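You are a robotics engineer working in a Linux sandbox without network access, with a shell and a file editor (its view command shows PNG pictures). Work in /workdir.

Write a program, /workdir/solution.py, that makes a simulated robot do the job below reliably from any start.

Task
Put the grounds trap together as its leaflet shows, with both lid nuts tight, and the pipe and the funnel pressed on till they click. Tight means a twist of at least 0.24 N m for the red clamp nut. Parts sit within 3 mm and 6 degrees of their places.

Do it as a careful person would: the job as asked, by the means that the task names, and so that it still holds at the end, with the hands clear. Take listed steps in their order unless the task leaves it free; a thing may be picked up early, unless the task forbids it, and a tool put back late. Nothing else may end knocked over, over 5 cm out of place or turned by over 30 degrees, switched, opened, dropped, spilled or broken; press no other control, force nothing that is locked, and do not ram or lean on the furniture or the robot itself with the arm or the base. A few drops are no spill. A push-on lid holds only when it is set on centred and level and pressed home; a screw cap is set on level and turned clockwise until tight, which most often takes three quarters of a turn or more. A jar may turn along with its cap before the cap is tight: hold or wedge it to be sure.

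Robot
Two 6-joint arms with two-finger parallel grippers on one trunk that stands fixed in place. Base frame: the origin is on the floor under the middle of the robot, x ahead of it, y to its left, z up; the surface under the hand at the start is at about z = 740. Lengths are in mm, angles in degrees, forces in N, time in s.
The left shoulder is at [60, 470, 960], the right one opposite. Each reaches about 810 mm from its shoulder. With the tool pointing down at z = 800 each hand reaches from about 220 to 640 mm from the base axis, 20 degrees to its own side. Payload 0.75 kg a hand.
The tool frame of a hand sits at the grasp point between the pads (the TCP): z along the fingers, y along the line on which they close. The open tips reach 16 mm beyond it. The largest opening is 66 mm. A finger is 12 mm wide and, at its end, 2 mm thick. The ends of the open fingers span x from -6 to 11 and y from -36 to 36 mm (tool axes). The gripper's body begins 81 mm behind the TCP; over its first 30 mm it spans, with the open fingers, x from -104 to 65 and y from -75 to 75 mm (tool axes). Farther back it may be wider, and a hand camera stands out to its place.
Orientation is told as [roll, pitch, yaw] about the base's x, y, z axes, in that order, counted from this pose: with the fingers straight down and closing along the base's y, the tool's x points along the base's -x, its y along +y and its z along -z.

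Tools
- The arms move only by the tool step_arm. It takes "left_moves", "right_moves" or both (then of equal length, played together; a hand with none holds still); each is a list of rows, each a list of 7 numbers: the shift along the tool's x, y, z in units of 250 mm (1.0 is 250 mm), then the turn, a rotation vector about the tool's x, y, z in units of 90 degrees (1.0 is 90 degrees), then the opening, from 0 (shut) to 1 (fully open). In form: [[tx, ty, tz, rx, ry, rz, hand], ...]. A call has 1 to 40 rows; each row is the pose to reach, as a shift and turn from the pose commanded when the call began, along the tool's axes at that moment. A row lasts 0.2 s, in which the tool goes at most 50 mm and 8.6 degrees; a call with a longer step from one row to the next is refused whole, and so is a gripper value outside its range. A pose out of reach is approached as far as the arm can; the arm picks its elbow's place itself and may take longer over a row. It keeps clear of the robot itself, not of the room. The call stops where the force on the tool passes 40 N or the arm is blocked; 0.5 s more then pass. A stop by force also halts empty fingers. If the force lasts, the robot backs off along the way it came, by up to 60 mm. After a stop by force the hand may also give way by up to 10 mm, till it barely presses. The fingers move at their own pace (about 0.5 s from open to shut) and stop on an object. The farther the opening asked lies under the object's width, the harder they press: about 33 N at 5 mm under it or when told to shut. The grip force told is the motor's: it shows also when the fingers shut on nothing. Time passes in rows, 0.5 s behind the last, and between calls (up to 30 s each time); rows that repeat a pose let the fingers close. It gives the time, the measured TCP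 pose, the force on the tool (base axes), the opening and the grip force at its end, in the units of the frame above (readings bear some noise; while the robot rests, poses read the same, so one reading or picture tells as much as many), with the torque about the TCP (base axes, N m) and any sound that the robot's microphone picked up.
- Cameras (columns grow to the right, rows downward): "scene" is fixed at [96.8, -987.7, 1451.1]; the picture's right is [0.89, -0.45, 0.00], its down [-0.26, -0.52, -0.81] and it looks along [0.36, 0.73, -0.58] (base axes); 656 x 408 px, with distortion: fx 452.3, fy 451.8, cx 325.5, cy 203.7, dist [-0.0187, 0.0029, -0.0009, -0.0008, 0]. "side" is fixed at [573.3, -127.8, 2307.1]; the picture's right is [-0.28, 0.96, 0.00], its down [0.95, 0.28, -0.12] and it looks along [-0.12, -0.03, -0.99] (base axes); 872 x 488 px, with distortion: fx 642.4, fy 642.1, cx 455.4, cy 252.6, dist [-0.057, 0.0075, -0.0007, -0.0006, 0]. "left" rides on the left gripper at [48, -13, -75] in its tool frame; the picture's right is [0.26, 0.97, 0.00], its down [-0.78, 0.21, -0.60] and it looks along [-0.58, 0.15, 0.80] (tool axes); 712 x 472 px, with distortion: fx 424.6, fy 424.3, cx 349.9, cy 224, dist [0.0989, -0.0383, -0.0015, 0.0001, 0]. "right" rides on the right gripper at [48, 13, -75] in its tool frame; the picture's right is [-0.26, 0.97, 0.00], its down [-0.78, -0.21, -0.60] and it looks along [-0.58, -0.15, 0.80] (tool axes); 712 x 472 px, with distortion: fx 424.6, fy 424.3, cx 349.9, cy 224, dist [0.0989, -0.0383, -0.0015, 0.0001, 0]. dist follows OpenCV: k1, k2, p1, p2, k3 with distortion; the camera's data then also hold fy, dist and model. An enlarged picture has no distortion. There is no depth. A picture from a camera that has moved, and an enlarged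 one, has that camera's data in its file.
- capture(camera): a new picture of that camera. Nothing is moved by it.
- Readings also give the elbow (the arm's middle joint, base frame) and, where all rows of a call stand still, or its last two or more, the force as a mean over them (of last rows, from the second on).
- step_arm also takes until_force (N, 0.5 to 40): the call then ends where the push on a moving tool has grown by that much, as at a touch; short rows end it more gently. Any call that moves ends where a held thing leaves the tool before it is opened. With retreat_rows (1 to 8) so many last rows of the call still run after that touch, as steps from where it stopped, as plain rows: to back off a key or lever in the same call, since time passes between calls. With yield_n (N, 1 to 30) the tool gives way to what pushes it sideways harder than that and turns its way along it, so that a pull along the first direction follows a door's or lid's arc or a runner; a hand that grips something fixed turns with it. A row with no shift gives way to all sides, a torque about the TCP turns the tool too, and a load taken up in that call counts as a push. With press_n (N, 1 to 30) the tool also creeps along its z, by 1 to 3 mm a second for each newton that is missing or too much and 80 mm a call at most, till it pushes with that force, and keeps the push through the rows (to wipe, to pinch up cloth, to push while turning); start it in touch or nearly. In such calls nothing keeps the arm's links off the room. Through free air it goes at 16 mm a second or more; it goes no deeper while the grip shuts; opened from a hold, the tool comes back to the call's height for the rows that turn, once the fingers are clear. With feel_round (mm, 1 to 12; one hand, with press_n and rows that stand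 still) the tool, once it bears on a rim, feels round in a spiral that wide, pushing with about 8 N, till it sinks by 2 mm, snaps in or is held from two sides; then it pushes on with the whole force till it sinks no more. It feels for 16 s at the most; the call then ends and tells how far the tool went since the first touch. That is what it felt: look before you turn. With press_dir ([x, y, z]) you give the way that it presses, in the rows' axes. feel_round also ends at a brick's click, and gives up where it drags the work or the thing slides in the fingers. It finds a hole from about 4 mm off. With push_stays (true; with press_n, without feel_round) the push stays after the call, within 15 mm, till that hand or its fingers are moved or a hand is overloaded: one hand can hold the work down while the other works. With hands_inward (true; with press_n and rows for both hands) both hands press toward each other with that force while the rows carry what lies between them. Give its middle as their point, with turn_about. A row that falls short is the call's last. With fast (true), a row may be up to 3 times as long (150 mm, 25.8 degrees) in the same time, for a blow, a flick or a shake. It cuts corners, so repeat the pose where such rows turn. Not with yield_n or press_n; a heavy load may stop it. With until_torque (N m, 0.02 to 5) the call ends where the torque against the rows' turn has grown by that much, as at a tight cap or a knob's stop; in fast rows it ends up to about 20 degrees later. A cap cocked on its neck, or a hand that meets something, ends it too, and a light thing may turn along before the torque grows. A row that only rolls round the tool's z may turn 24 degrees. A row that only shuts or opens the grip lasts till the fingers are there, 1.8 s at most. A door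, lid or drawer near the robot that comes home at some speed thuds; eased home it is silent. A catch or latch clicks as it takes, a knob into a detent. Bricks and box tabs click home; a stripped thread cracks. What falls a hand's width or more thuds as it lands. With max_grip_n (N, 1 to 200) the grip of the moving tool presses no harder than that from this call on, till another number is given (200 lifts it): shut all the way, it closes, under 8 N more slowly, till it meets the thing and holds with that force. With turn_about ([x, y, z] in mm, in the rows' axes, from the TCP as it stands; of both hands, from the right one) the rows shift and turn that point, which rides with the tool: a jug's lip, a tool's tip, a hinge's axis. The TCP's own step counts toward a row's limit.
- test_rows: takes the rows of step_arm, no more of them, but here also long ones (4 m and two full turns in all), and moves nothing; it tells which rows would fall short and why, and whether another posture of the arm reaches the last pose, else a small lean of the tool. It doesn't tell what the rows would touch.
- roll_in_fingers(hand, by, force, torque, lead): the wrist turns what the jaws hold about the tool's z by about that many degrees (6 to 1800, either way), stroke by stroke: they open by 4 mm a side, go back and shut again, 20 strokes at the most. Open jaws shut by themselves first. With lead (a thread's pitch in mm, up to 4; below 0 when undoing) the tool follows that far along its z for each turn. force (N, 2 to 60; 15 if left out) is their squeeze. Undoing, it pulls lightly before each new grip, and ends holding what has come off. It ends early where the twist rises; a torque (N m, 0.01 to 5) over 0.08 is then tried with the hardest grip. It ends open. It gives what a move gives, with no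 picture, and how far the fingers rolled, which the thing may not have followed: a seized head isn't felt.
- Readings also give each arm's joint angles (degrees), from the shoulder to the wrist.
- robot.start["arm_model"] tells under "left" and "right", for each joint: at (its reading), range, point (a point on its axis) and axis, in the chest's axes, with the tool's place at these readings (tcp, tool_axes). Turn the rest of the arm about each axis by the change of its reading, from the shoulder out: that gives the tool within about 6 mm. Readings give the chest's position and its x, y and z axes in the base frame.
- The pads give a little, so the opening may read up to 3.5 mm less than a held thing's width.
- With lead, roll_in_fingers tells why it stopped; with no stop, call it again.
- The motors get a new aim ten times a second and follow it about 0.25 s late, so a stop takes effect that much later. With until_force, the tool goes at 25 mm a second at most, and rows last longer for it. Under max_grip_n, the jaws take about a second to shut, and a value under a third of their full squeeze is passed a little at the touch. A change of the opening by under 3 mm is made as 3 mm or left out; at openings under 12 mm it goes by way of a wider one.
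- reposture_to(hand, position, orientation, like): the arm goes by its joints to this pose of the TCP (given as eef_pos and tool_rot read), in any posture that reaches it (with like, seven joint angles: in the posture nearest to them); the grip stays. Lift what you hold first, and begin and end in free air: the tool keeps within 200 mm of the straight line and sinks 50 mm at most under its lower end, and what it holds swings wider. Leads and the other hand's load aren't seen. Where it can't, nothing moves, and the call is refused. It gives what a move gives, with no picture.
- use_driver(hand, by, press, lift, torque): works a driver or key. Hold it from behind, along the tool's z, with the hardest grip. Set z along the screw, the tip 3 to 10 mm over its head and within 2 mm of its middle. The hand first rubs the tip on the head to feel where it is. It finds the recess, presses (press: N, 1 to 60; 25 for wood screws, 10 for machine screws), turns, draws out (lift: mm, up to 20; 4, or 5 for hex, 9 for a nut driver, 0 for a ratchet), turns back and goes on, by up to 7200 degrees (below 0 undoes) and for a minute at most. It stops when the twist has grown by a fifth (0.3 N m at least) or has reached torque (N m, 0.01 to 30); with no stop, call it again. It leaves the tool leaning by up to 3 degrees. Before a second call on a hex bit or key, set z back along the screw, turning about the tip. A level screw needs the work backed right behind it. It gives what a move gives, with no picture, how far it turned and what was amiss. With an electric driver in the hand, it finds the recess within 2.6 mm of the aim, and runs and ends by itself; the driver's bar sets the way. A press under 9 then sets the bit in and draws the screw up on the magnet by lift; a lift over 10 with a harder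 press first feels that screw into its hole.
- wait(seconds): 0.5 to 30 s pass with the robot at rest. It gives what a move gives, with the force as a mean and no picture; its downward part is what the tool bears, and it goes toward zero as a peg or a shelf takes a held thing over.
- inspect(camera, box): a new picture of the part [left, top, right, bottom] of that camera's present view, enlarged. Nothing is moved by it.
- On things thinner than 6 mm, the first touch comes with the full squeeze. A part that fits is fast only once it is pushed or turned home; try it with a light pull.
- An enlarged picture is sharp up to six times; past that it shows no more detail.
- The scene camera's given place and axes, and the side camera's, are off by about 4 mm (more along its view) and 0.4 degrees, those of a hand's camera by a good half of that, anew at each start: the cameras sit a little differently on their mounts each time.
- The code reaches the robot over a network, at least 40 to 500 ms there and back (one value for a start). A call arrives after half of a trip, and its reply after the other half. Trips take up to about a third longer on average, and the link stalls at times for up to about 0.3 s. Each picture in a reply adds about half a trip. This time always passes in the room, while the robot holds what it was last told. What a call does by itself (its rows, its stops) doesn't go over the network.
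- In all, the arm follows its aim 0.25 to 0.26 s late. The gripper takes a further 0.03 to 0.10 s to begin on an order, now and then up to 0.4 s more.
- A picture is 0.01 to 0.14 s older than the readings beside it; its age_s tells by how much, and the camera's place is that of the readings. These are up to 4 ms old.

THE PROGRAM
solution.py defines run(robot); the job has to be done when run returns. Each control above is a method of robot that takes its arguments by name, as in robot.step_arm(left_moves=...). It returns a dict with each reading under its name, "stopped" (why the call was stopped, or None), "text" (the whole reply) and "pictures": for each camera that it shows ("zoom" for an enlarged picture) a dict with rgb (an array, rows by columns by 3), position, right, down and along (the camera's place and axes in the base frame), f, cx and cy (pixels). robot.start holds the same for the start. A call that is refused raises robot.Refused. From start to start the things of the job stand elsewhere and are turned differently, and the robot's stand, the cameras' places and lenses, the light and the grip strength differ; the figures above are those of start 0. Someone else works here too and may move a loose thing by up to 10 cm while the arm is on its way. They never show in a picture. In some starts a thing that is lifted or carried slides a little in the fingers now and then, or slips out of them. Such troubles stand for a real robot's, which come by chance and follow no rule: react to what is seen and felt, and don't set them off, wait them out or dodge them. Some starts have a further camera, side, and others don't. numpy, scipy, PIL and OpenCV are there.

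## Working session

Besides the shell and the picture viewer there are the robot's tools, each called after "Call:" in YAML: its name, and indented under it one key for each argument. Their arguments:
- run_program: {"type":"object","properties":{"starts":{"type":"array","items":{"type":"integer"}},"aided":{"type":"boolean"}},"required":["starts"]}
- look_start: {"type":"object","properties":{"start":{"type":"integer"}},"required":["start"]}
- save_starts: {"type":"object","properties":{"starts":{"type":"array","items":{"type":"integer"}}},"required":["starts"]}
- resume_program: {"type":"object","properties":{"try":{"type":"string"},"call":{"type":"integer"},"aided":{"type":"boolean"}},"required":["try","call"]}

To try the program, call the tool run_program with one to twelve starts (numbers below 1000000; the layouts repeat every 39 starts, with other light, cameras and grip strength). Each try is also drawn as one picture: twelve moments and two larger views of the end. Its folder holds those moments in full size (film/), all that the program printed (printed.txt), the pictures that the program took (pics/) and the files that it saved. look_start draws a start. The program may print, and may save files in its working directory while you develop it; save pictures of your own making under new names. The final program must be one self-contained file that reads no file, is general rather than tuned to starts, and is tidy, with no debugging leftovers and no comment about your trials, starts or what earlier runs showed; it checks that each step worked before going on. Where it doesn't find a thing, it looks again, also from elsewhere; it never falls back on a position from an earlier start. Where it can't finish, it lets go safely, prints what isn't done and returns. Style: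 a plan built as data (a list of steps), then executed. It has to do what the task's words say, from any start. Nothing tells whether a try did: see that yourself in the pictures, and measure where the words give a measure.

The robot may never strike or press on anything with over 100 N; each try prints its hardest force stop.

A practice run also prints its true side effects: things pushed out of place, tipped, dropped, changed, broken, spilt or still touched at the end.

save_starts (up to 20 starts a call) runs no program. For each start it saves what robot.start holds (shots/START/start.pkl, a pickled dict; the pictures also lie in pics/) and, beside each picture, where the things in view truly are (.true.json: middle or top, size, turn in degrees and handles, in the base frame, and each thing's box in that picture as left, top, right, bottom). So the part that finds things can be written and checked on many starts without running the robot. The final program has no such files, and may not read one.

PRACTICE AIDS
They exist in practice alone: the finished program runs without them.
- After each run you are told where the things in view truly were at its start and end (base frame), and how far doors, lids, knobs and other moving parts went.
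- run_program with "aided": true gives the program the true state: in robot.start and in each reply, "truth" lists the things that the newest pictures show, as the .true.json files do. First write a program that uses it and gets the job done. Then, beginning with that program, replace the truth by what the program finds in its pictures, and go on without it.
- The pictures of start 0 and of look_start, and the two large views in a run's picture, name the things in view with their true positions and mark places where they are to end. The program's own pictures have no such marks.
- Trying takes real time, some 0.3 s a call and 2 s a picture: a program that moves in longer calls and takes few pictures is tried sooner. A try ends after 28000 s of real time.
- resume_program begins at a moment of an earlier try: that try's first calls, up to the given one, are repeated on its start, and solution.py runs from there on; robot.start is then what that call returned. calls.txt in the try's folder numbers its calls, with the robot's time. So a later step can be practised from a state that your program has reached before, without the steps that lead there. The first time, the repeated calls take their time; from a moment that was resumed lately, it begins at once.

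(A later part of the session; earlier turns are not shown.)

```bash
cd /workdir && cat src/m_steps.py
```

```text
# ----------------------------------------------------------------------------------------------
# The steps of the job
# ----------------------------------------------------------------------------------------------

SLIP = np.array([1.5, 0.1, 1.5, 0.2, 2.0, 0.2])  # how far a part may have slid in the fingers
NUDGE = np.array([0.6, 0.6, 0, 0, 0, 0.15])  # and the tank on the bench
SNUG, TIGHT = 0.15, 0.35  # twists on a nut, N m


def find_tank(cell):
    for arm in cell.arms.values():
        cell.park(arm)
    search(cell, [cell.tank], doubt=30)


def calibrate(cell):
    """Learn each arm's errors by viewing the tank from postures that differ as much as they can."""
    tank = cell.tank
    for arm in cell.arms.values():
        cell.park(arm.other)
        options = cell.vantages(arm, tank.centre(), (300, 370), (45, 60, 75))
        options = [q for q in options if abs(q[3]) < 60 and arm.tool(q)[2, 3] > TABLE + 200]
        visited, views = [arm.parked], 0
        while views < 3:
            if len(visited) > 7 or not options:
                raise Missing(tank)
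            visited.append(max(options, key=lambda q: min(norm((q - at) * (2, 2, 2, 1, 1, 0.5)) for at in visited)))
            cell.travel(arm, visited[-1])
            views += tank in cell.look([arm.name], [tank])


def find_parts(cell):
    search(cell, [part for part in cell.parts.values() if not part.known])


def approach(cell, arm):
    """Carry the part in a hand over its seat; gives the tool's pose for any height of the part above it."""
    part = arm.held
    ways = [seat @ turn for seat in part.seats for turn in part.turns]
    poses = np.array([cell.seat(part, way) for way in ways]) @ inv(part.value)
    costs = tool_costs(cell, arm, part.opening, poses, part.entry + 15, cell.solids())
    if np.isinf(costs.min()):
        raise Trouble(f'the {part.name} cannot be fitted in this grip')
    if 'nut' in part.name:
        costs += np.abs(arm.joints_for(poses)[0][:, 5] + ROLL_RANGE - 25)
    part.way = ways[costs.argmin()]

    def at(height):
        return shifted(cell.seat(part, part.way), Z * height) @ inv(part.value)
    cell.travel(arm, arm.joints_for(at(max(part.entry, RIM - part.seats[0][2, 3]) + 22))[0])
    return at


def bases(cell):
    """The parts that tell where the seats are."""
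    return [cell.tank] + [cell.lid] * cell.lid.fitted


def look_at_seat(cell, part, margin):
    """Look at a part and its seat with both hands' cameras; gives the parts that were found."""
    part.refresh()
    around = np.vstack([part.corners(), part.corners(cell.seat(part, part.way))])
    return cell.look(cell.arms, bases(cell) + [part], np.vstack([around - margin, around + margin]))


def line_up(cell, arm, at, anew):
    """Bring the part in a hand just over its seat, watched by both hands' cameras."""
    part, seated = arm.held, arm.joints_for(at(0))[0]
    sweep = [seated + np.eye(6)[5] * roll for roll in (range(0, 360, 60) if 'nut' in part.name else [0])]
    watch = partial(cell.watch, arm.other, [part, bases(cell)[-1]], sweep)
    arm.move(at(part.entry + 8), step=12)
    watch(anew)
    cell.beliefs.loosen(part, SLIP * (1 + anew))
    cell.beliefs.loosen(cell.tank, NUDGE * (1 + anew))
    looks = 0
    for _ in range(6):
        part.refresh()
        before, found = at(part.entry), look_at_seat(cell, part, 20)
        seen = part in found and (part.round or arm.other.name in found[part])
        if not seen:
            cell.beliefs.loosen(part, 2.5 * SLIP)
        if not found.keys() & bases(cell):
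            cell.beliefs.loosen(cell.tank, 8 * NUDGE)
        if not seen or len(found) == 1:
            watch(True)
            continue
        looks, change = looks + 1, np.abs(apply(before - at(part.entry), part.feet())).max()
        shift, turn = gap(at(part.entry + 5), arm.tool())
        dbg('lined up', 'change %.1f' % change, 'miss', shift, turn, 'doubt', cell.beliefs.doubt(part, bases(cell)[-1], part.T[:3, 3]).round(2).tolist())
        if norm(shift[:2]) > 2.5 or abs(shift[2]) > 2.5 or norm(turn) > 1:
            arm.move(at(part.entry + 5), step=5)
        if looks > 1 and change < 1:
            return
    if not found.keys() & bases(cell):
        raise Missing(cell.tank)
    raise Trouble(f'the {part.name} could not be seen over its seat')


def height_over(arm, at):
    return gap(at(0), arm.tool())[0][2]


def lower(arm, at):
    """Lower the part in a hand till it bears on something; gives its height above its seat."""
    part = arm.held
    entered = arm.aim(at(part.entry - 1), part.feet())
    first = list(arm.q + np.outer(np.arange(1, 7) / 4, entered - arm.q))
    dbg('aimed', np.r_[gap(at(part.entry - 1), arm.tool(entered))])
    for height, step in ((part.entry - 16, 1.5), (7, 5)) if part.entry > 30 else ():
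        if arm.feel(at(height), step, 10, first) or height_over(arm, at) > height + 4:
            return height_over(arm, at)
        first = []
    if part.name == 'basket':
        arm.move(at(5))
        arm.aim(at(0), part.feet())
    arm.feel(at(-4), 1.3, 8, first)
    return height_over(arm, at)


def settles(cell, arm, at):
    """Lower the part in a hand, feeling round if it bears on a rim; tells whether it has come to its seat."""
    part, arm.sounds = arm.held, ''
    height, slack = lower(arm, at), 6 if part.round else 3.5
    dbg('lowered', part.name, np.r_[gap(at(0), arm.tool())], 'F', arm.force, tru(cell, part))
    if height > slack and part.entry < 30:
        arm.feel_round(10)
        dbg('felt', part.name, np.r_[gap(at(0), arm.tool())], 'F', arm.force, txt(arm), tru(cell, part))
    return height_over(arm, at) < slack


def on_stud(cell, part):
    """Whether the nut in a hand is seen to be over the end of its stud; None if it isn't seen."""
    cell.beliefs.loosen(part, SLIP)
    if part not in look_at_seat(cell, part, 20):
        return None
    off = gap(cell.seat(part, part.way), part.T)[0]
    dbg('nut seen', off)
    return bool(off[2] < part.entry - 2.3 and norm(off[:2]) < 3)


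def catches(cell, arm, at):
    """Set the nut in a hand on its stud and give it a first turn; tells whether it has caught the thread."""
    part = arm.held
    lower(arm, at)
    dbg('lowered', part.name, np.r_[gap(at(0), arm.tool())], 'F', arm.force, tru(cell, part))
    if not on_stud(cell, part):
        arm.feel_round(10)
        dbg('felt', part.name, np.r_[gap(at(0), arm.tool())], 'F', arm.force, txt(arm), tru(cell, part))
        arm.resync()
        if on_stud(cell, part) is False:
            return False
    start, jammed = arm.q[5], arm.roll(ROLL_RANGE, press_n=4, until_torque=SNUG)
    dbg('first turn', '%.0f %.0f' % (start, arm.q[5]), arm.tool()[:3, 3] - at(0)[:3, 3], 'F', arm.force, arm.torque.round(2).tolist(), txt(arm), tru(cell, part))
    if jammed:
        arm.roll(max(start - 20, -ROLL_RANGE))
    return not jammed


def seat_part(cell, part, goes_in):
    """Fetch a part and offer it to its seat till it goes in; gives the arm that still holds it."""
    arm = holder_of(cell, part) or fetch(cell, part)
    checkpoint(cell, 'holding ' + part.name)
    at = approach(cell, arm)
    for tries in range(5):
        line_up(cell, arm, at, tries > 0)
        if goes_in(cell, arm, at):
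            return arm
        arm.ease()
        arm.follow(arm.path_to(shifted(arm.tool(), Z * (part.entry + 18 - height_over(arm, at))), 5), free=False)
        arm.resync()
    raise Trouble(f'the {part.name} does not go into its place')


def expect_seated(cell, part, slack=1.0):
    """Believe a part to be in its seat, give or take the play that it has there."""
    play, lean = 2.5 if part.name == 'basket' else 1, 1.5 if 'baffle' in part.name else 0.3
    seat = inv(cell.tank.locate()[0]) @ cell.seat(part, part.way)
    part.put(seat, slack * np.array([play, play, 0.5, lean, lean, play / 2]), cell.tank, part.middle)


def seen_in_seat(cell, arm, part):
    """Look for a part at its seat, if need be from elsewhere and with more leeway."""
    arm.grip(OPEN)
    for tries in range(4):
        expect_seated(cell, part, 1 if tries < 2 else 5)
        if tries:
            cell.watch((arm, arm.other)[tries % 2], [part], anew=True)
        if part in look_at_seat(cell, part, 40):
            return True
    return False


def confirm(cell, arm, part):
    """Make sure by eye that a part sits in its place."""
    if not seen_in_seat(cell, arm, part):
        raise Missing(part, 'is not in its place')
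    seat = cell.seat(part, part.way)
    off, turn = part.centre() - apply(seat, part.middle), gap(seat, part.T)[1]
    dbg('confirm', part.name, inv(seat)[:3, :3] @ off, turn, tru(cell, part))
    if norm(off[:2]) > (2.2 if part.name == 'basket' else 4) or off[2] > 2.2 or norm(turn[:2] if part.round else turn) > 4:
        raise Trouble(f'the {part.name} sits {norm(off):.1f} mm off its place')
    part.fitted = True


def set_in(cell, part):
    """Set a part into its place, where its own weight holds it."""
    arm = seat_part(cell, part, settles)
    release(arm)
    expect_seated(cell, part)
    draw_back(arm)
    confirm(cell, arm, part)


def press_with_tips(arm, part):
    """Set both fingertips into the mouth of a part and push it down."""
    draw_back(arm, 45)
    arm.grip(part.width - 17)
    part.refresh()
    above = arm.tool()
    mouth = part.centre() + Z * part.middle[2]
    goal = pose(mouth, above[:3, :3]) @ pose((-9, 0, -15))
    arm.move(shifted(goal, Z * 5), tolerance=1)
    arm.feel(shifted(goal, -Z * 16), 1.5, 7)
    dbg('tips', np.r_[gap(goal, arm.tool())], arm.force, arm.opening)
    snapped = arm.push(32, 12)
    dbg('pushed', snapped, np.r_[gap(goal, arm.tool())], arm.force, arm.opening)
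    arm.grip(part.width - 24)
    return snapped


def press_on(cell, part):
    """Press a part onto its spigot till it snaps; the pipe is turned end for end if it doesn't."""
    arm = seat_part(cell, part, settles)
    snapped = arm.push(22, 10)
    dbg('pushed in grip', snapped, tru(cell, part))
    release(arm)
    expect_seated(cell, part)
    snapped = snapped or press_with_tips(arm, part)
    draw_back(arm)
    dbg('pressed', snapped, tru(cell, part))
    if not snapped:
        if part.name == 'standpipe':
            part.seats = [pose((SPIGOT_X, 0, SPIGOT_FOOT)) @ part.stands[int(part.way[2, 2] > 0)]]
        raise Trouble(f'the {part.name} did not click')
    part.fitted = True


def straddle(cell, arm, part, across=0.0):
    """Set the open fingers round a nut on its stud, so far across the pads, with the wrist rolled all the way back."""
    q = arm.joints_for(cell.seat(part, part.way) @ part.grips[0] @ pose(-2 * Z))[0]
    q[5], arm.asked = -ROLL_RANGE, part.opening
    goal = arm.tool(q) @ pose(-X * across)
    if not arm.in_step:
        arm.grip(part.opening)
        arm.resync()
    if norm(gap(goal, arm.tool())[0]) > 20:
        cell.park(arm.other)
        cell.travel(arm, arm.joints_for(backed(goal, STANDOFF))[0])
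        arm.move(backed(goal, 30), tolerance=2.5)
    arm.roll(-ROLL_RANGE, max_grip_n=200)
    shift, turn = gap(goal, arm.tool())
    if norm(shift * (1, 1, 0.7)) > 2.2 or norm(turn[:2]) > 1.5:
        arm.move(goal, step=8, tolerance=1.2)
    dbg('straddle', shift, turn, np.r_[gap(goal, arm.tool())])


def wind(cell, arm, part):
    """Run a nut down its stud in a light grip, then tighten it slowly in a firm one; tells whether it got tight."""
    snug = False
    for _ in range(14):
        straddle(cell, arm, part, 2 * snug)
        arm.asked = 0
        if snug:
            stopped = arm.roll(arm.q[5] + 45, 1.2, max_grip_n=200, until_torque=TIGHT)
        else:
            stopped = arm.roll(ROLL_RANGE, max_grip_n=9, until_torque=SNUG)
        dbg('stroke', 't%.0f' % arm.reply['time'], '%.0f' % arm.q[5], arm.opening, 'F', arm.force, arm.torque.round(2).tolist(), txt(arm), tru(cell, part))
        if arm.opening < part.width - 7:
            raise Missing(part, 'is not on its stud')
        twisted = 'torque' in str(stopped)
        if snug and twisted:
            return True
        snug = twisted
    return False


def screw_on(cell, part):
    if part.holder is cell.tank:
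        arm = list(cell.arms.values())[seat_costs(cell, part).min(1).argmin()]
    else:
        pair_nuts(cell, cell.tank.T)
        arm = seat_part(cell, part, catches)
        release(arm)
        expect_seated(cell, part)
        checkpoint(cell, 'nut on stud')
    tight = wind(cell, arm, part)
    arm.grip(part.opening)
    draw_back(arm)
    if not tight:
        raise Trouble(f'the {part.name} does not come tight')
    confirm(cell, arm, part)


def withdraw(cell):
    for arm in cell.arms.values():
        cell.park(arm)


PLAN = [
    ('find the tank', find_tank, None),
    ('calibrate the arms', calibrate, None),
    ('find the parts', find_parts, None),
    ('bring the tank within reach', bring_tank, None),
    ('press the standpipe on', press_on, 'standpipe'),
    ('slide the white baffle in', set_in, 'white baffle'),
    ('slide the orange baffle in', set_in, 'orange baffle'),
    ('set the basket in', set_in, 'basket'),
    ('put the lid on', set_in, 'lid'),
    ('tighten the first nut', screw_on, 'first nut'),
    ('tighten the second nut', screw_on, 'second nut'),
    ('press the funnel on', press_on, 'funnel'),
    ('take the hands away', withdraw, None),
]


def free_hands(cell):
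    """Take the empty hands out of whatever they are in."""
    for arm in cell.arms.values():
        if not arm.held:
            if arm.asked == 0:
                arm.grip(arm.opening + 16)
            if cell.hand_clearance(arm, arm.tool(), OPEN, cell.solids()) < 10:
                draw_back(arm)
        arm.resync()


def put_back(cell):
    for arm in cell.arms.values():
        if arm.held:
            put_down(cell, arm, arm.held.taken_from)


def find_again(cell, part):
    """Find a part that has gone missing: in its seat if it was last over the tank, else on the bench."""
    tank, last = cell.tank, part.centre()
    arm = min(cell.arms.values(), key=lambda arm: norm(arm.tool()[:3, 3] - last))
    if part is tank or room_for_tank(tank.T[None], last[None]) > 0 or not seen_in_seat(cell, arm, part):
        search(cell, [part], np.r_[last[:2], TABLE], 30 if cell.bench is None else 8)


def recover(cell, trouble, tries):
    """Prepare for another try; if troubles go on, put down what is held and look the bench over."""
    free_hands(cell)
    if isinstance(trouble, Missing):
        find_again(cell, trouble.part)
    if cell.bench is not None:
        if tries == 3:
            put_back(cell)
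            search(cell, loose_parts(cell))
        find_parts(cell)
        if np.isinf(job_costs(cell, cell.tank.T[None])[0]):
            put_back(cell)
            bring_tank(cell)


def carry_out(cell, step, part):
    """Do one step, trying again after troubles; tells whether it got done."""
    trouble = None
    for tries in range(6):
        try:
            if trouble:
                recover(cell, trouble, tries)
            step(cell, *[cell.parts[part]] if part else [])
            return True
        except TROUBLES as problem:
            trouble = problem
            print(problem)
            dbg('TROUBLE', repr(problem), '' if isinstance(problem, Trouble) else _tb.format_exc())
    return False


def let_go(cell):
    """Put down what is held, and take the hands away, as far as that can be done."""
    for action in (free_hands, put_back, free_hands, withdraw):
        with contextlib.suppress(*TROUBLES):
            action(cell)


def run(robot):
    cell = Cell(robot)
    for index, (_, step, part) in enumerate(PLAN):
        if not carry_out(cell, step, part):
            let_go(cell)
            print('Not done:', '; '.join(title for title, _, _ in PLAN[index:]))
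            return
    print('The grounds trap is put together.')
```

```bash
cd /workdir && cat src/h_cell.py src/i_find.py
```

```text
# ----------------------------------------------------------------------------------------------
# The cell: the parts and where they go, what is in the way, and looking
# ----------------------------------------------------------------------------------------------

FAR = 40.0
BENCH = (-290.0, -800.0), (412.0, 272.0)  # the free part of the bench, seen from the white baffle in its rack


def spins(count):
    return [flat(0, 0, 0, 360 * k / count) for k in range(count)]


def grips_at(height, leans, across=(0,), back=0):
    """Tool poses so far back from a point on a part's axis, leaning about the line of closing, which is turned from y."""
    return [pose(Z * height, rot(Z * yaw) @ rot(Y * lean) @ DOWN) @ pose(-Z * back) for yaw in across for lean in leans]


class Part(Body):
    """A part of the kit.

    seats: its poses in the tank's frame once fitted; entry: how far above that it begins to engage.
    grips: tool poses in its own frame; width: its size between the fingers; turns: the turns that leave it the same.
    stands: the ways it can rest on the table; tint: how much redder and yellower than the table it is, if at all.
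    """

    def __init__(self, beliefs, name, shape, seat=(0, 0, 0), top=0.0, grips=(), turns=1, width=0.0, tint=None):
        super().__init__(beliefs, shape)
        self.name, self.seats, self.entry, self.tint = name, [pose(seat)], top - seat[2], tint
        self.grips, self.turns, self.stands = np.array(grips), np.array(spins(turns)), [pose()]
        self.width, self.opening, self.round = width, min(width + 16, OPEN), turns > 2
        self.low, self.high = shape.bounds()
        self.middle = np.array([0, 0, self.high[2] / 2])
        self.points = thinned(np.vstack([shape.marks[:, :3], self.middle]), 8 + norm(self.high) / 12)
        self.known, self.fitted, self.sure, self.rooms = False, False, 0.52, {}
        self.way, self.taken_from = self.seats[0], None

    def rest(self, T, doubt, turn=None):
        """Believe the part to lie at T, give or take so many mm and degrees."""
        lean = 2 if 'baffle' in self.name else 0.2
        self.put(T, [doubt, doubt, 0.3, lean, lean, doubt / 2 if turn is None else turn], pivot=self.middle)
        self.known = True

    def centre(self):
        return apply(self.T, self.middle)

    def corners(self, T=None):
        return apply(self.T if T is None else T, corners_of(self.low, self.high))

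    def feet(self):
        """Points of its lower end in the axes of the tool that holds it; of a round part, the middle alone."""
        if self.round:
            return apply(self.value, [Z * self.high[2] * (self.way[2, 2] < 0)])
        if self.name == 'lid':
            return apply(self.value, [-X * STUD_X, X * STUD_X])
        return apply(self.value, corners_of(self.low, self.high)[::2])

    def layings(self, step):
        """The different poses in which it can rest at the origin, about step degrees apart."""
        poses = []
        for stand in self.stands:
            period = 360 / len(self.turns) if abs(stand[2, 2]) > 0.99 else 360
            poses += [flat(0, 0, 0, yaw) @ stand for yaw in np.arange(0, period, step)]
        return poses


class Ghost:
    """A shape at some pose: a fixture, or a part where it might be."""

    def __init__(self, shape, T):
        self.shape, self.T = shape, T
        self.low, self.high = shape.bounds()

    def refresh(self):
        pass


def fixture(T, xs, ys, zs):
    shape = Shape()
    shape.box(xs, ys, zs)
    return Ghost(shape, T)


def kit(beliefs):
    leans, flip = (0, -10, 10, -20, 20, -30, 30), pose(Z * 70, rot(X * 180))
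    pipe_grips = grips_at(56, leans[:3]) + grips_at(42, (-45, 45)) + grips_at(44, (-65, 65, -85, 85), back=6)
    nut_grips = grips_at(10, (0,), back=7.5) + grips_at(10, (-12, 12, -25, 25, -38, 38), back=9)
    pipe = Part(beliefs, 'standpipe', pipe_shape(), (SPIGOT_X, 0, SPIGOT_FOOT), SPIGOT_TOP,
                pipe_grips + [flip @ grip for grip in pipe_grips], 24, 39)
    pipe.seats.append(pipe.seats[0] @ flip)
    pipe.sure = 0.45
    pipe.stands += [flip, pose((-35, 0, 19.5), rot(Y * 90))]
    parts = [
        Part(beliefs, 'tank', tank_shape()),
        Part(beliefs, 'lid', lid_shape(), (0, 0, LID_SEAT), STUD_TOP, grips_at(29, leans, (0, 180)), 1, 13),
        Part(beliefs, 'basket', basket_shape(), (BASKET_X, 0, LEDGE), RIM, grips_at(71, leans), 2, 12, (-0.17, 0))]
    for name, tint in (('orange baffle', (0.19, 0.35)), ('white baffle', None)):
        parts.append(Part(beliefs, name, baffle_shape(tint is None), (SLOT_X[name], 0, FLOOR), RIM,
                          grips_at(109, (*leans, -40, 40), (90,)), 2, 12, tint))
        parts[-1].stands = [pose(Z * RACK_FLOOR)]
    parts.append(Part(beliefs, 'funnel', funnel_shape(), (INLET_X, 0, LID_TOP), LID_SEAT + INLET_TOP,
                      grips_at(48, leans[:5]), 24, 56, (-0.17, -0.35)))
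    for name, x in (('first nut', -STUD_X), ('second nut', STUD_X)):
        parts.append(Part(beliefs, name, nut_shape(), (x, 0, LID_TOP), STUD_TOP, nut_grips, 24, 33, (0.27, 0.16)))
        parts[-1].sure = 0.42
    return {part.name: part for part in parts + [pipe]}


def paced(path, poses, room, stride, turn):
    """A path's joint angles a row apart, with at most so many mm and degrees to a row; slower in little room."""
    steps = np.linalg.norm([gap(a, b) for a, b in zip(poses, poses[1:])], axis=2) if len(path) > 1 else np.zeros((0, 2))
    rows = np.maximum((steps / (stride, turn)).max(1), np.abs(np.diff(path, axis=0)).max(1) / turn)
    times = np.r_[0, np.cumsum(rows * np.where(room[1:] < FAR, 1.7, 1))]
    count = int(times[-1]) + 3
    speeds = np.minimum(np.minimum(np.arange(count), np.arange(count)[::-1]) * 0.35 + 0.35, 1)
    return list(np.array([np.interp(np.cumsum(speeds) / speeds.sum() * times[-1], times, joint) for joint in path.T]).T)


class Cell:
    """The robot, the parts and the fixtures, as far as they are known."""

    def __init__(self, robot):
        self.robot, self.beliefs = robot, Beliefs()
        self.arms = {name: Arm(robot, name, self.beliefs) for name in ('left', 'right')}
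        for arm, other in itertools.permutations(self.arms.values()):
            arm.other = other
        self.parts = kit(self.beliefs)
        self.tank, self.lid, self.bench = self.parts['tank'], self.parts['lid'], None
        self.fixtures = [fixture(np.eye(4), (-300, 176), (-620, 620), (785, 836))]
        self.cameras, self.lenses = {}, {}
        for name, picture in robot.start['pictures'].items():
            self.lenses[name] = Lens(picture, np.eye(4))
            if name not in self.arms:
                self.cameras[name] = Body(self.beliefs)
                self.cameras[name].put(camera_pose(picture), [4.5] * 3 + [0.4] * 3)

    def known(self):
        parts = [part for part in self.parts.values() if part.known]
        for part in parts:
            part.refresh()
        return parts

    def screens(self):
        """What may hide a part from a camera."""
        return self.known() + self.fixtures[:2]

    def solids(self, *without):
        """What stands in the way, but for parts in a hand."""
        held = [arm.held for arm in self.arms.values()]
        return [body for body in self.known() + self.fixtures if body not in (*without, *held)]

    def set_bench(self, T):
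        """Place the bench, the rack that is screwed to it, and the room taken by the leaflet's stand."""
        self.bench = T
        self.fixtures[1:] = [fixture(T, (-62, 62), (-25, 81), (0, 32)), fixture(T, (130, 400), (-760, -220), (0, 200)),
                             fixture(T, (190, 400), (-760, -220), (0, 280))]

    def on_bench(self, points, margin=15):
        """Whether points lie over the free part of the bench."""
        local = apply(inv(self.bench), points)[..., :2]
        return ((local > np.add(BENCH[0], margin)) & (local < np.subtract(BENCH[1], margin))).all(-1)

    def seat(self, part, seat):
        """A part's pose once it is fitted."""
        base = self.lid if part.name == 'funnel' and self.lid.fitted else self.tank
        base.refresh()
        return base.T @ inv(base.seats[0]) @ seat

    @staticmethod
    def clearance(points, solids, table=True):
        """For each cloud of points, its distance from the solids and the table, up to FAR."""
        room = np.minimum(points[..., 2] - TABLE + 5, FAR) if table else np.full(points.shape[:-1], FAR)
        for body in solids:
            corners = apply(body.T, corners_of(body.low, body.high))
            near = points[..., 2] < corners[:, 2].max() + FAR
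            for axis in (0, 1):
                near &= np.abs(points[..., axis] - corners[:, axis].mean()) < np.ptp(corners[:, axis]) / 2 + FAR
            if near.any():
                room[near] = np.minimum(room[near], body.shape.distances(apply(inv(body.T), points[near])))
        return room.min(-1)

    def hand_clearance(self, arm, poses, opening, solids, load=None, table=True):
        """The clearance of a hand, and of the part in it, at each of the poses."""
        points = arm.hand_points(opening)
        if load:
            points = np.vstack([points, apply(load.value, load.points)])
        return self.clearance(placed(np.reshape(poses, (-1, 4, 4)), points), solids, table)

    def arm_clearance(self, arm, q, other_q=None):
        """The distance between the two arms, with their loads."""
        sides = []
        for one, at in ((arm, q), (arm.other, arm.other.q if other_q is None else other_q)):
            centres, radii = one.balls(at)
            if one.held:
                load = apply(one.tool(at) @ one.held.value, one.held.points[::2])
                centres, radii = np.vstack([centres, load]), np.r_[radii, np.full(len(load), 15)]
            sides.append((centres, radii))
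        (a, r), (b, s) = sides
        return float((np.linalg.norm(a[:, None] - b, axis=2) - r[:, None] - s).min())

    def raised(self, arm, q, height):
        """Joint angles with the hand raised to a height, and drawn in as far as that needs."""
        T = arm.tool(q)
        if T[2, 3] >= height:
            return q
        inward = unit((arm.links.shoulder - T[:3, 3]) * (1, 1, 0))
        options, spare = arm.joints_for([shifted(T, Z * (height - T[2, 3]) + inward * k) for k in range(0, 160, 10)])
        return options[np.argmax(spare > 0)] if spare.max() > 0 else q

    def route(self, arm, goal):
        """A clear way for the joints to goal, or None."""
        solids, opening, best = self.solids(), max(arm.opening, arm.asked), (0.35, None)
        ends = self.hand_clearance(arm, [arm.tool(), arm.tool(goal)], opening, solids, arm.held)
        apart = min(self.arm_clearance(arm, arm.q) - 3, 15)
        for height in (0, 860, 900, 940, 980, 1030, 1080, 1100):
            stops = [arm.q, self.raised(arm, arm.q, height), self.raised(arm, goal, height), goal]
            if height == 1100:
                stops[2:2] = [np.r_[q[0], arm.parked[1:5], q[5]] for q in stops[1:3]]
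            path = [goal]
            for a, b in reversed(list(zip(stops, stops[1:]))):
                count = int(np.ceil(max(np.abs(b - a)[:3].sum() / 4.5, np.abs(b - a).sum() / 8)))
                path = list(np.linspace(a, b, count, endpoint=False)) + path
            poses = np.array([arm.tool(q) for q in path])
            fars = np.linalg.norm(poses[:, None, :3, 3] - poses[[0, -1], :3, 3], axis=2)
            needed = np.minimum((ends - 0.2 * np.abs(ends) + np.maximum(fars - 50, 0) / 4).min(1), 28)
            room = self.hand_clearance(arm, poses, opening, solids, arm.held)
            share = 1 - ((needed - room) / np.maximum(needed, 3)).max()
            if share > best[0] and all(self.arm_clearance(arm, q) > apart for q in path[1:]):
                best = share, paced(np.array(path), poses, room, *(36, 7) if arm.held else (50, 17))
                if share >= 1:
                    break
        return best[1]

    def travel(self, arm, goal, room=90):
        """Take an arm to joint angles by a clear way; the other arm makes room if it has to."""
        if goal is not arm.parked and self.arm_clearance(arm, goal) < room:
            self.park(arm.other)
        arm.resync()
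        path = self.route(arm, goal)
        if path is None and goal is not arm.parked:
            self.park(arm.other)
            path = self.route(arm, goal)
        if path is None:
            raise Trouble(f'no clear way for the {arm.name} arm')
        stopped = arm.follow(path, fast=not arm.held)
        if stopped:
            raise Trouble(f'the {arm.name} arm was stopped: {stopped}')

    def park(self, arm):
        if np.abs(arm.q - arm.parked).max() > 5:
            self.travel(arm, arm.parked)

    def locator(self, camera):
        arm = self.arms.get(camera)
        return partial(arm.locate_camera, arm.q) if arm else self.cameras[camera].locate

    def picture(self, camera, around):
        """A new picture, enlarged about some points if that is worth it."""
        lens, share = self.lenses[camera], 1.0
        lens.T, size = self.locator(camera)()[0], np.array([lens.width, lens.height])
        if around is not None:
            pixels = np.clip(lens.project(around), 0, size)
            share = max((np.ptp(pixels, axis=0) / size).max() * 1.1, 1 / 6)
        if share < 0.8:
            corner = np.clip((pixels.min(0) + pixels.max(0) - share * size) / 2, 0, (1 - share) * size)
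            box = [int(edge) for edge in (*corner, *(corner + share * size))]
            picture = self.robot.inspect(camera=camera, box=box)['pictures']['zoom']
        else:
            picture = self.robot.capture(camera=camera)['pictures'][camera]
        if camera in self.arms:
            self.arms[camera].read_picture(picture)
        return picture

    def views(self, cameras, around=None):
        """New views from the cameras, with the robot blanked out."""
        pictures = {camera: self.picture(camera, around) for camera in cameras}
        return [self.blanked(View(picture, self.locator(camera)), camera) for camera, picture in pictures.items()]

    def blanked(self, view, camera):
        for arm in self.arms.values():
            T, J = arm.locate()
            G = self.beliefs.relative(J, view.locate()[1], T[:3, 3])[:3]
            doubt, scale = np.sqrt(np.trace(G @ self.beliefs.P @ G.T)), view.f[0] / norm(T[:3, 3] - view.eye())
            for hull in finger_hulls(arm.opening) + body_hulls(arm.side) * (arm.name != camera):
                view.blank(apply(T, hull), 2 + (doubt + 0.4) * scale)
            if arm.name != camera:
                centres, radii = arm.balls(arm.q)
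                for k in (*range(5), *range(6, 11)):
                    corners = np.vstack([np.eye(3), -np.eye(3)]) * radii[k]
                    view.blank(np.vstack([centres[k] + corners, centres[k + 1] + corners]), doubt * scale)
        return view

    def look(self, cameras, parts, around=None):
        """Correct the beliefs by new pictures; gives the parts that were found, each with the cameras that saw it."""
        views = self.views(cameras, around)
        pairs = self.beliefs.observe(views, parts, self.screens())
        return {part: [camera for camera, view in zip(cameras, views) if (view, part) in pairs] for _, part in pairs}

    def vantages(self, arm, target, distances, elevations):
        """Joint angles at which the arm's camera faces a target, with room all round."""
        poses = []
        for azimuth, elevation, distance in itertools.product(range(0, 360, 15), elevations, distances):
            facing = rot(Z * azimuth) @ rot(X * (-90 - elevation))
            poses.append(pose(target - distance * facing[:, 2], facing @ rot(X * -8)) @ inv(arm.mount))
        options, spare = arm.joints_for(poses)
        poses, options = np.array(poses)[spare > 10], options[spare > 10]
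        return options[self.hand_clearance(arm, poses, arm.opening, self.solids()) > 30] if len(poses) else options

    def sights(self, arm, options, parts):
        """How good a view of all the parts the arm's camera has from each set of joint angles."""
        lens, other, screens, merits = self.lenses[arm.name], arm.other, self.screens(), []
        centres, radii = other.balls(other.q)
        hand = apply(other.tool(), other.hand_points(other.opening)[::3])
        centres, radii = np.vstack([centres[:12], hand]), np.r_[radii[:12], np.full(len(hand), 12)]
        for q in options:
            lens.T, seen = arm.tool(q) @ arm.mount, 1.0
            for part in parts:
                trace, balls = Trace(lens, part, screens), centres - lens.eye()
                rays = unit(apply(part.T, trace.points) - lens.eye())
                hidden = ((balls ** 2).sum(1) - (rays @ balls.T) ** 2 < radii ** 2).any(1)
                seen *= trace.lengths[~hidden].sum() ** (1 / len(parts))
            merits.append(seen / np.sqrt(max(norm(lens.eye() - parts[0].centre()), 300)))
        return np.array(merits)

    def watch(self, arm, parts, keep_from=(), anew=False):
        """Bring an arm's camera to a good view of parts, clear of where the other arm is to go."""
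        self.known()
        target, arm.asked = parts[0].centre(), OPEN
        options = self.vantages(arm, target, (300, 380, 460), (25, 35) if 'nut' in parts[0].name else (30, 45, 60))
        options = [q for q in options if np.abs(q - arm.q).max() > 20] if anew else [arm.q, *options]
        options = [q for q in options if all(self.arm_clearance(arm, q, at) > 30 for at in (None, *keep_from))]
        merits = self.sights(arm, options, parts) * [1 - np.abs(q - arm.q).max() / 800 for q in options]
        for k in np.argsort(merits)[::-1][:8]:
            if options[k] is arm.q:
                return arm.grip(OPEN) if arm.opening < OPEN - 3 else None
            if self.route(arm, options[k]):
                return self.travel(arm, options[k], room=0)
        self.park(arm)


# ----------------------------------------------------------------------------------------------
# Finding parts whose place isn't known
# ----------------------------------------------------------------------------------------------

class Levelled(View):
    """A view redrawn as a plan of the level at some height: what lies there keeps its shape anywhere."""

    CORNER, SIZE, GRID = np.array([140.0, -800.0]), (340, 780), 2.0

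    def __init__(self, view, height):
        self.level = height
        grid = np.stack(np.meshgrid(*map(np.arange, self.SIZE)), -1) * self.GRID + self.CORNER
        pixels = view.project(np.dstack([grid, np.full(grid.shape[:2], height)]))
        rgb = cv2.remap(cv2.GaussianBlur(view.rgb, (0, 0), 0.6), pixels.astype(np.float32), None, cv2.INTER_LINEAR)
        super().__init__({'rgb': rgb, 'f': 250, 'cx': 0, 'cy': 0}, lambda: (view.T, None))
        self.free, self.grain = view.shows(pixels).astype(np.uint8), view.grain

    def project(self, points):
        rays = points - self.eye()
        return ((self.eye() + rays * (self.level - self.eye()[2]) / rays[..., 2:])[..., :2] - self.CORNER) / self.GRID

    def shows(self, pixels):
        return np.ones(pixels.shape[:-1], bool)

    def patches(self, tint, least):
        """The middles of the patches of a colour that cover at least so many square mm."""
        seen = self.tones[self.free > 0]
        colour = self.tones[..., 1:] - np.median(seen[seen[:, 0] >= np.median(seen[:, 0])], axis=0)[1:]
        along = colour @ unit(np.array(tint))
        mask = (along > 0.45 * norm(tint)) & (along > 0.93 * np.linalg.norm(colour, axis=2)) & (self.free > 0)
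        mask = cv2.morphologyEx(mask.astype(np.uint8), cv2.MORPH_CLOSE, np.ones((5, 5), np.uint8))
        _, _, stats, middles = cv2.connectedComponentsWithStats(mask)
        return middles[1:][stats[1:, cv2.CC_STAT_AREA] * self.GRID ** 2 > least] * self.GRID + self.CORNER

    def squares(self, size):
        """The middles of the squares of a grid that the view reaches into."""
        places = np.argwhere(self.free)[::20, ::-1] * self.GRID + self.CORNER
        return np.unique(np.rint(places / size), axis=0) * size


def may_lie(cell, part, T):
    """Whether a part can rest at T: on the bench or the lid, and off the other parts."""
    points = apply(T, 0.8 * part.points + 0.2 * part.middle)
    points[:, 2] = part.corners(T)[:, 2].min() + 2
    others = [other for other in cell.known() if other.name not in (part.name, 'standpipe') and other.holder is not part]
    others += cell.fixtures[3:] + cell.fixtures[1:2] * ('baffle' not in part.name)
    if points[0, 2] > TABLE + RIM:
        borne = cell.clearance(points.mean(0, keepdims=True) - 5 * Z, [cell.lid]) < 0
    else:
        borne = cell.bench is None or cell.on_bench(points, -45).all()
    return borne and cell.clearance(points, others, table=False) > 0


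def sightings(cell, view, part, floor, count=4):
    """Poses on a level floor in which the edges of a part agree best with a view."""
    radius = norm(part.high[:2])
    plan = Levelled(view, floor + (np.median(part.points[:, 2]) if radius > 50 else 20))
    if plan.free.sum() < 500:
        return []
    blur = 2 + int(radius > 50)
    places = plan.squares(150) if part.tint is None else plan.patches(part.tint, radius ** 2 / 3)
    span, found = int((80 if part.tint is None else 0.6 * radius) / blur / plan.GRID) + 1, []
    for place, laying in itertools.product(places, part.layings(min(700 / radius, 15))):
        T = shifted(laying, (*place, floor))
        trace = Trace(plan, Ghost(part.shape, T))
        some = slice(None, None, len(trace.points) // 120 + 1)
        score = plan.sweep(trace.pixels[some], trace.normals[some], trace.lengths[some], span, blur)
        v, u = np.unravel_index(score.argmax(), score.shape)
        found.append((score[v, u], shifted(T, np.array([u - span, v - span, 0]) * blur * plan.GRID)))
    poses = []
    for _, T in sorted(found, key=lambda entry: -entry[0])[:150]:
        fresh = all(norm(apply(T, part.middle) - apply(other, part.middle)) > 12 or abs(T[:3, 2] @ other[:3, 2]) < 0.8
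                    for other in poses)
        if len(poses) < count and fresh and may_lie(cell, part, T) and looks_plain(view, part, T):
            poses.append(T)
    return poses


def looks_plain(view, part, T):
    """Whether a part without a tint shows no colour at T."""
    colours = view.sample(view.tones, view.project(apply(T, 0.6 * part.points + 0.4 * part.middle)))[:, 1:]
    return part.tint is not None or np.median(np.linalg.norm(colours, axis=1)) < 0.11


def try_poses(cell, view, part, poses, doubt):
    """Believe in that one of the poses which a view bears out best, if any does; gives its lead over the next."""
    beliefs, results = cell.beliefs, []
    start = beliefs.save()
    for T in poses:
        part.rest(T, doubt, 4)
        match = beliefs.lock(view, part, cell.screens())
        seen = Trace(view, part, cell.screens()).seen
        dbg('  try', part.name, T[:2, 3], '%.0f' % yaw_of(T), 'match %.2f seen %.0f' % (match, seen))
        if match > part.sure and seen > 4 * norm(part.high[:2]) and may_lie(cell, part, part.T):
            results.append(((match - part.sure + 0.02) * seen, beliefs.save()))
        beliefs.restore(start)
    results.sort(key=lambda entry: -entry[0])
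    part.known = bool(results)
    if results:
        beliefs.restore(results[0][1])
    part.refresh()
    view.refresh()
    return results[0][0] - max([0] + [merit for merit, _ in results[1:]]) if results else 0


def spot(cell, camera, view, part, doubt):
    """Look for a part in a view, and make sure of it in an enlarged one; of a white part, from elsewhere."""
    floors = [TABLE] + [TABLE + LID_TOP] * (cell.lid.fitted and part.tint is not None)
    if not try_poses(cell, view, part, [T for floor in floors for T in sightings(cell, view, part, floor)], doubt):
        return
    half_turn = [part.T @ flat(0, 0, 0, 180)] if len(part.turns) == 1 else []
    if not half_turn:
        if part.tint is None:
            arm = min(cell.arms.values(), key=lambda arm: norm(arm.links.shoulder - part.centre()))
            cell.park(arm.other)
            cell.watch(arm, [part], anew=True)
            camera = arm.name
        view, = cell.views([camera], part.corners())
    part.known = try_poses(cell, view, part, [part.T] + half_turn, doubt) > (12 if half_turn else 5 if part.tint else 25)


def stations(cell, near):
    """Cameras to search with, one after the other; hand cameras are brought over a part of the bench."""
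    targets = [(440, 60), (420, 400), (420, -300), (270, 170), (270, -90), (290, 450), (600, 300), (580, -80), (330, -520)]
    targets = [np.array([x, y, TABLE]) for x, y in targets]
    if near is not None:
        targets = [near] + sorted(targets, key=lambda target: norm(target - near))
    for turn, elevations in enumerate(((75, 85), (50, 60))):
        for target in targets:
            for arm in sorted(cell.arms.values(), key=lambda arm: norm(arm.links.shoulder - target) * (1 - 2 * turn)):
                options = [] if arm.held else cell.vantages(arm, target, (400, 440), elevations)
                options = [q for q in options if arm.tool(q)[2, 3] > TABLE + 220]
                if options and (cell.bench is None or cell.on_bench(target, -60)):
                    cell.park(arm.other)
                    arm.asked = OPEN
                    cell.travel(arm, min(options, key=lambda q: norm((q - arm.parked) * (1, 1, 1, 1, 1, 0.3))))
                    yield arm.name
                    break
        for arm in cell.arms.values():
            cell.park(arm)
        yield from cell.cameras


def find_rack(cell, camera):
    """The white baffle stands in the rack next to the orange one; the two give the bench's frame."""
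    orange, white = cell.parts['orange baffle'], cell.parts['white baffle']
    beside = [flat(*apply(orange.T, X * side * RACK_PITCH)[:2], orange.T[2, 3], yaw_of(orange.T)) for side in (-1, 1)]
    view, = cell.views([camera], np.vstack([white.corners(T) for T in beside]))
    white.known = try_poses(cell, view, white, beside, 3) > 20
    if white.known:
        across = orange.T[:3, 0] * np.sign((orange.centre() - white.centre()) @ orange.T[:3, 0])
        cell.set_bench(flat(*white.T[:2, 3], TABLE, np.degrees(np.arctan2(-across[0], across[1]))))


def search(cell, parts, near=None, doubt=8):
    """Look from one place after the other till all the parts are found."""
    for part in parts:
        part.known = False
    for camera in stations(cell, near) if parts else ():
        view, = cell.views([camera])
        for part in parts:
            if not part.known and part.name != 'white baffle':
                spot(cell, camera, view, part, doubt)
            elif not part.known and cell.parts['orange baffle'].known:
                find_rack(cell, camera)
        for part in parts:
            part.known = part.known and bool(may_lie(cell, part, part.T))
        if all(part.known for part in parts):
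            break
    if not all(part.known for part in parts):
        raise Trouble('could not find the ' + ', the '.join(part.name for part in parts if not part.known))
```

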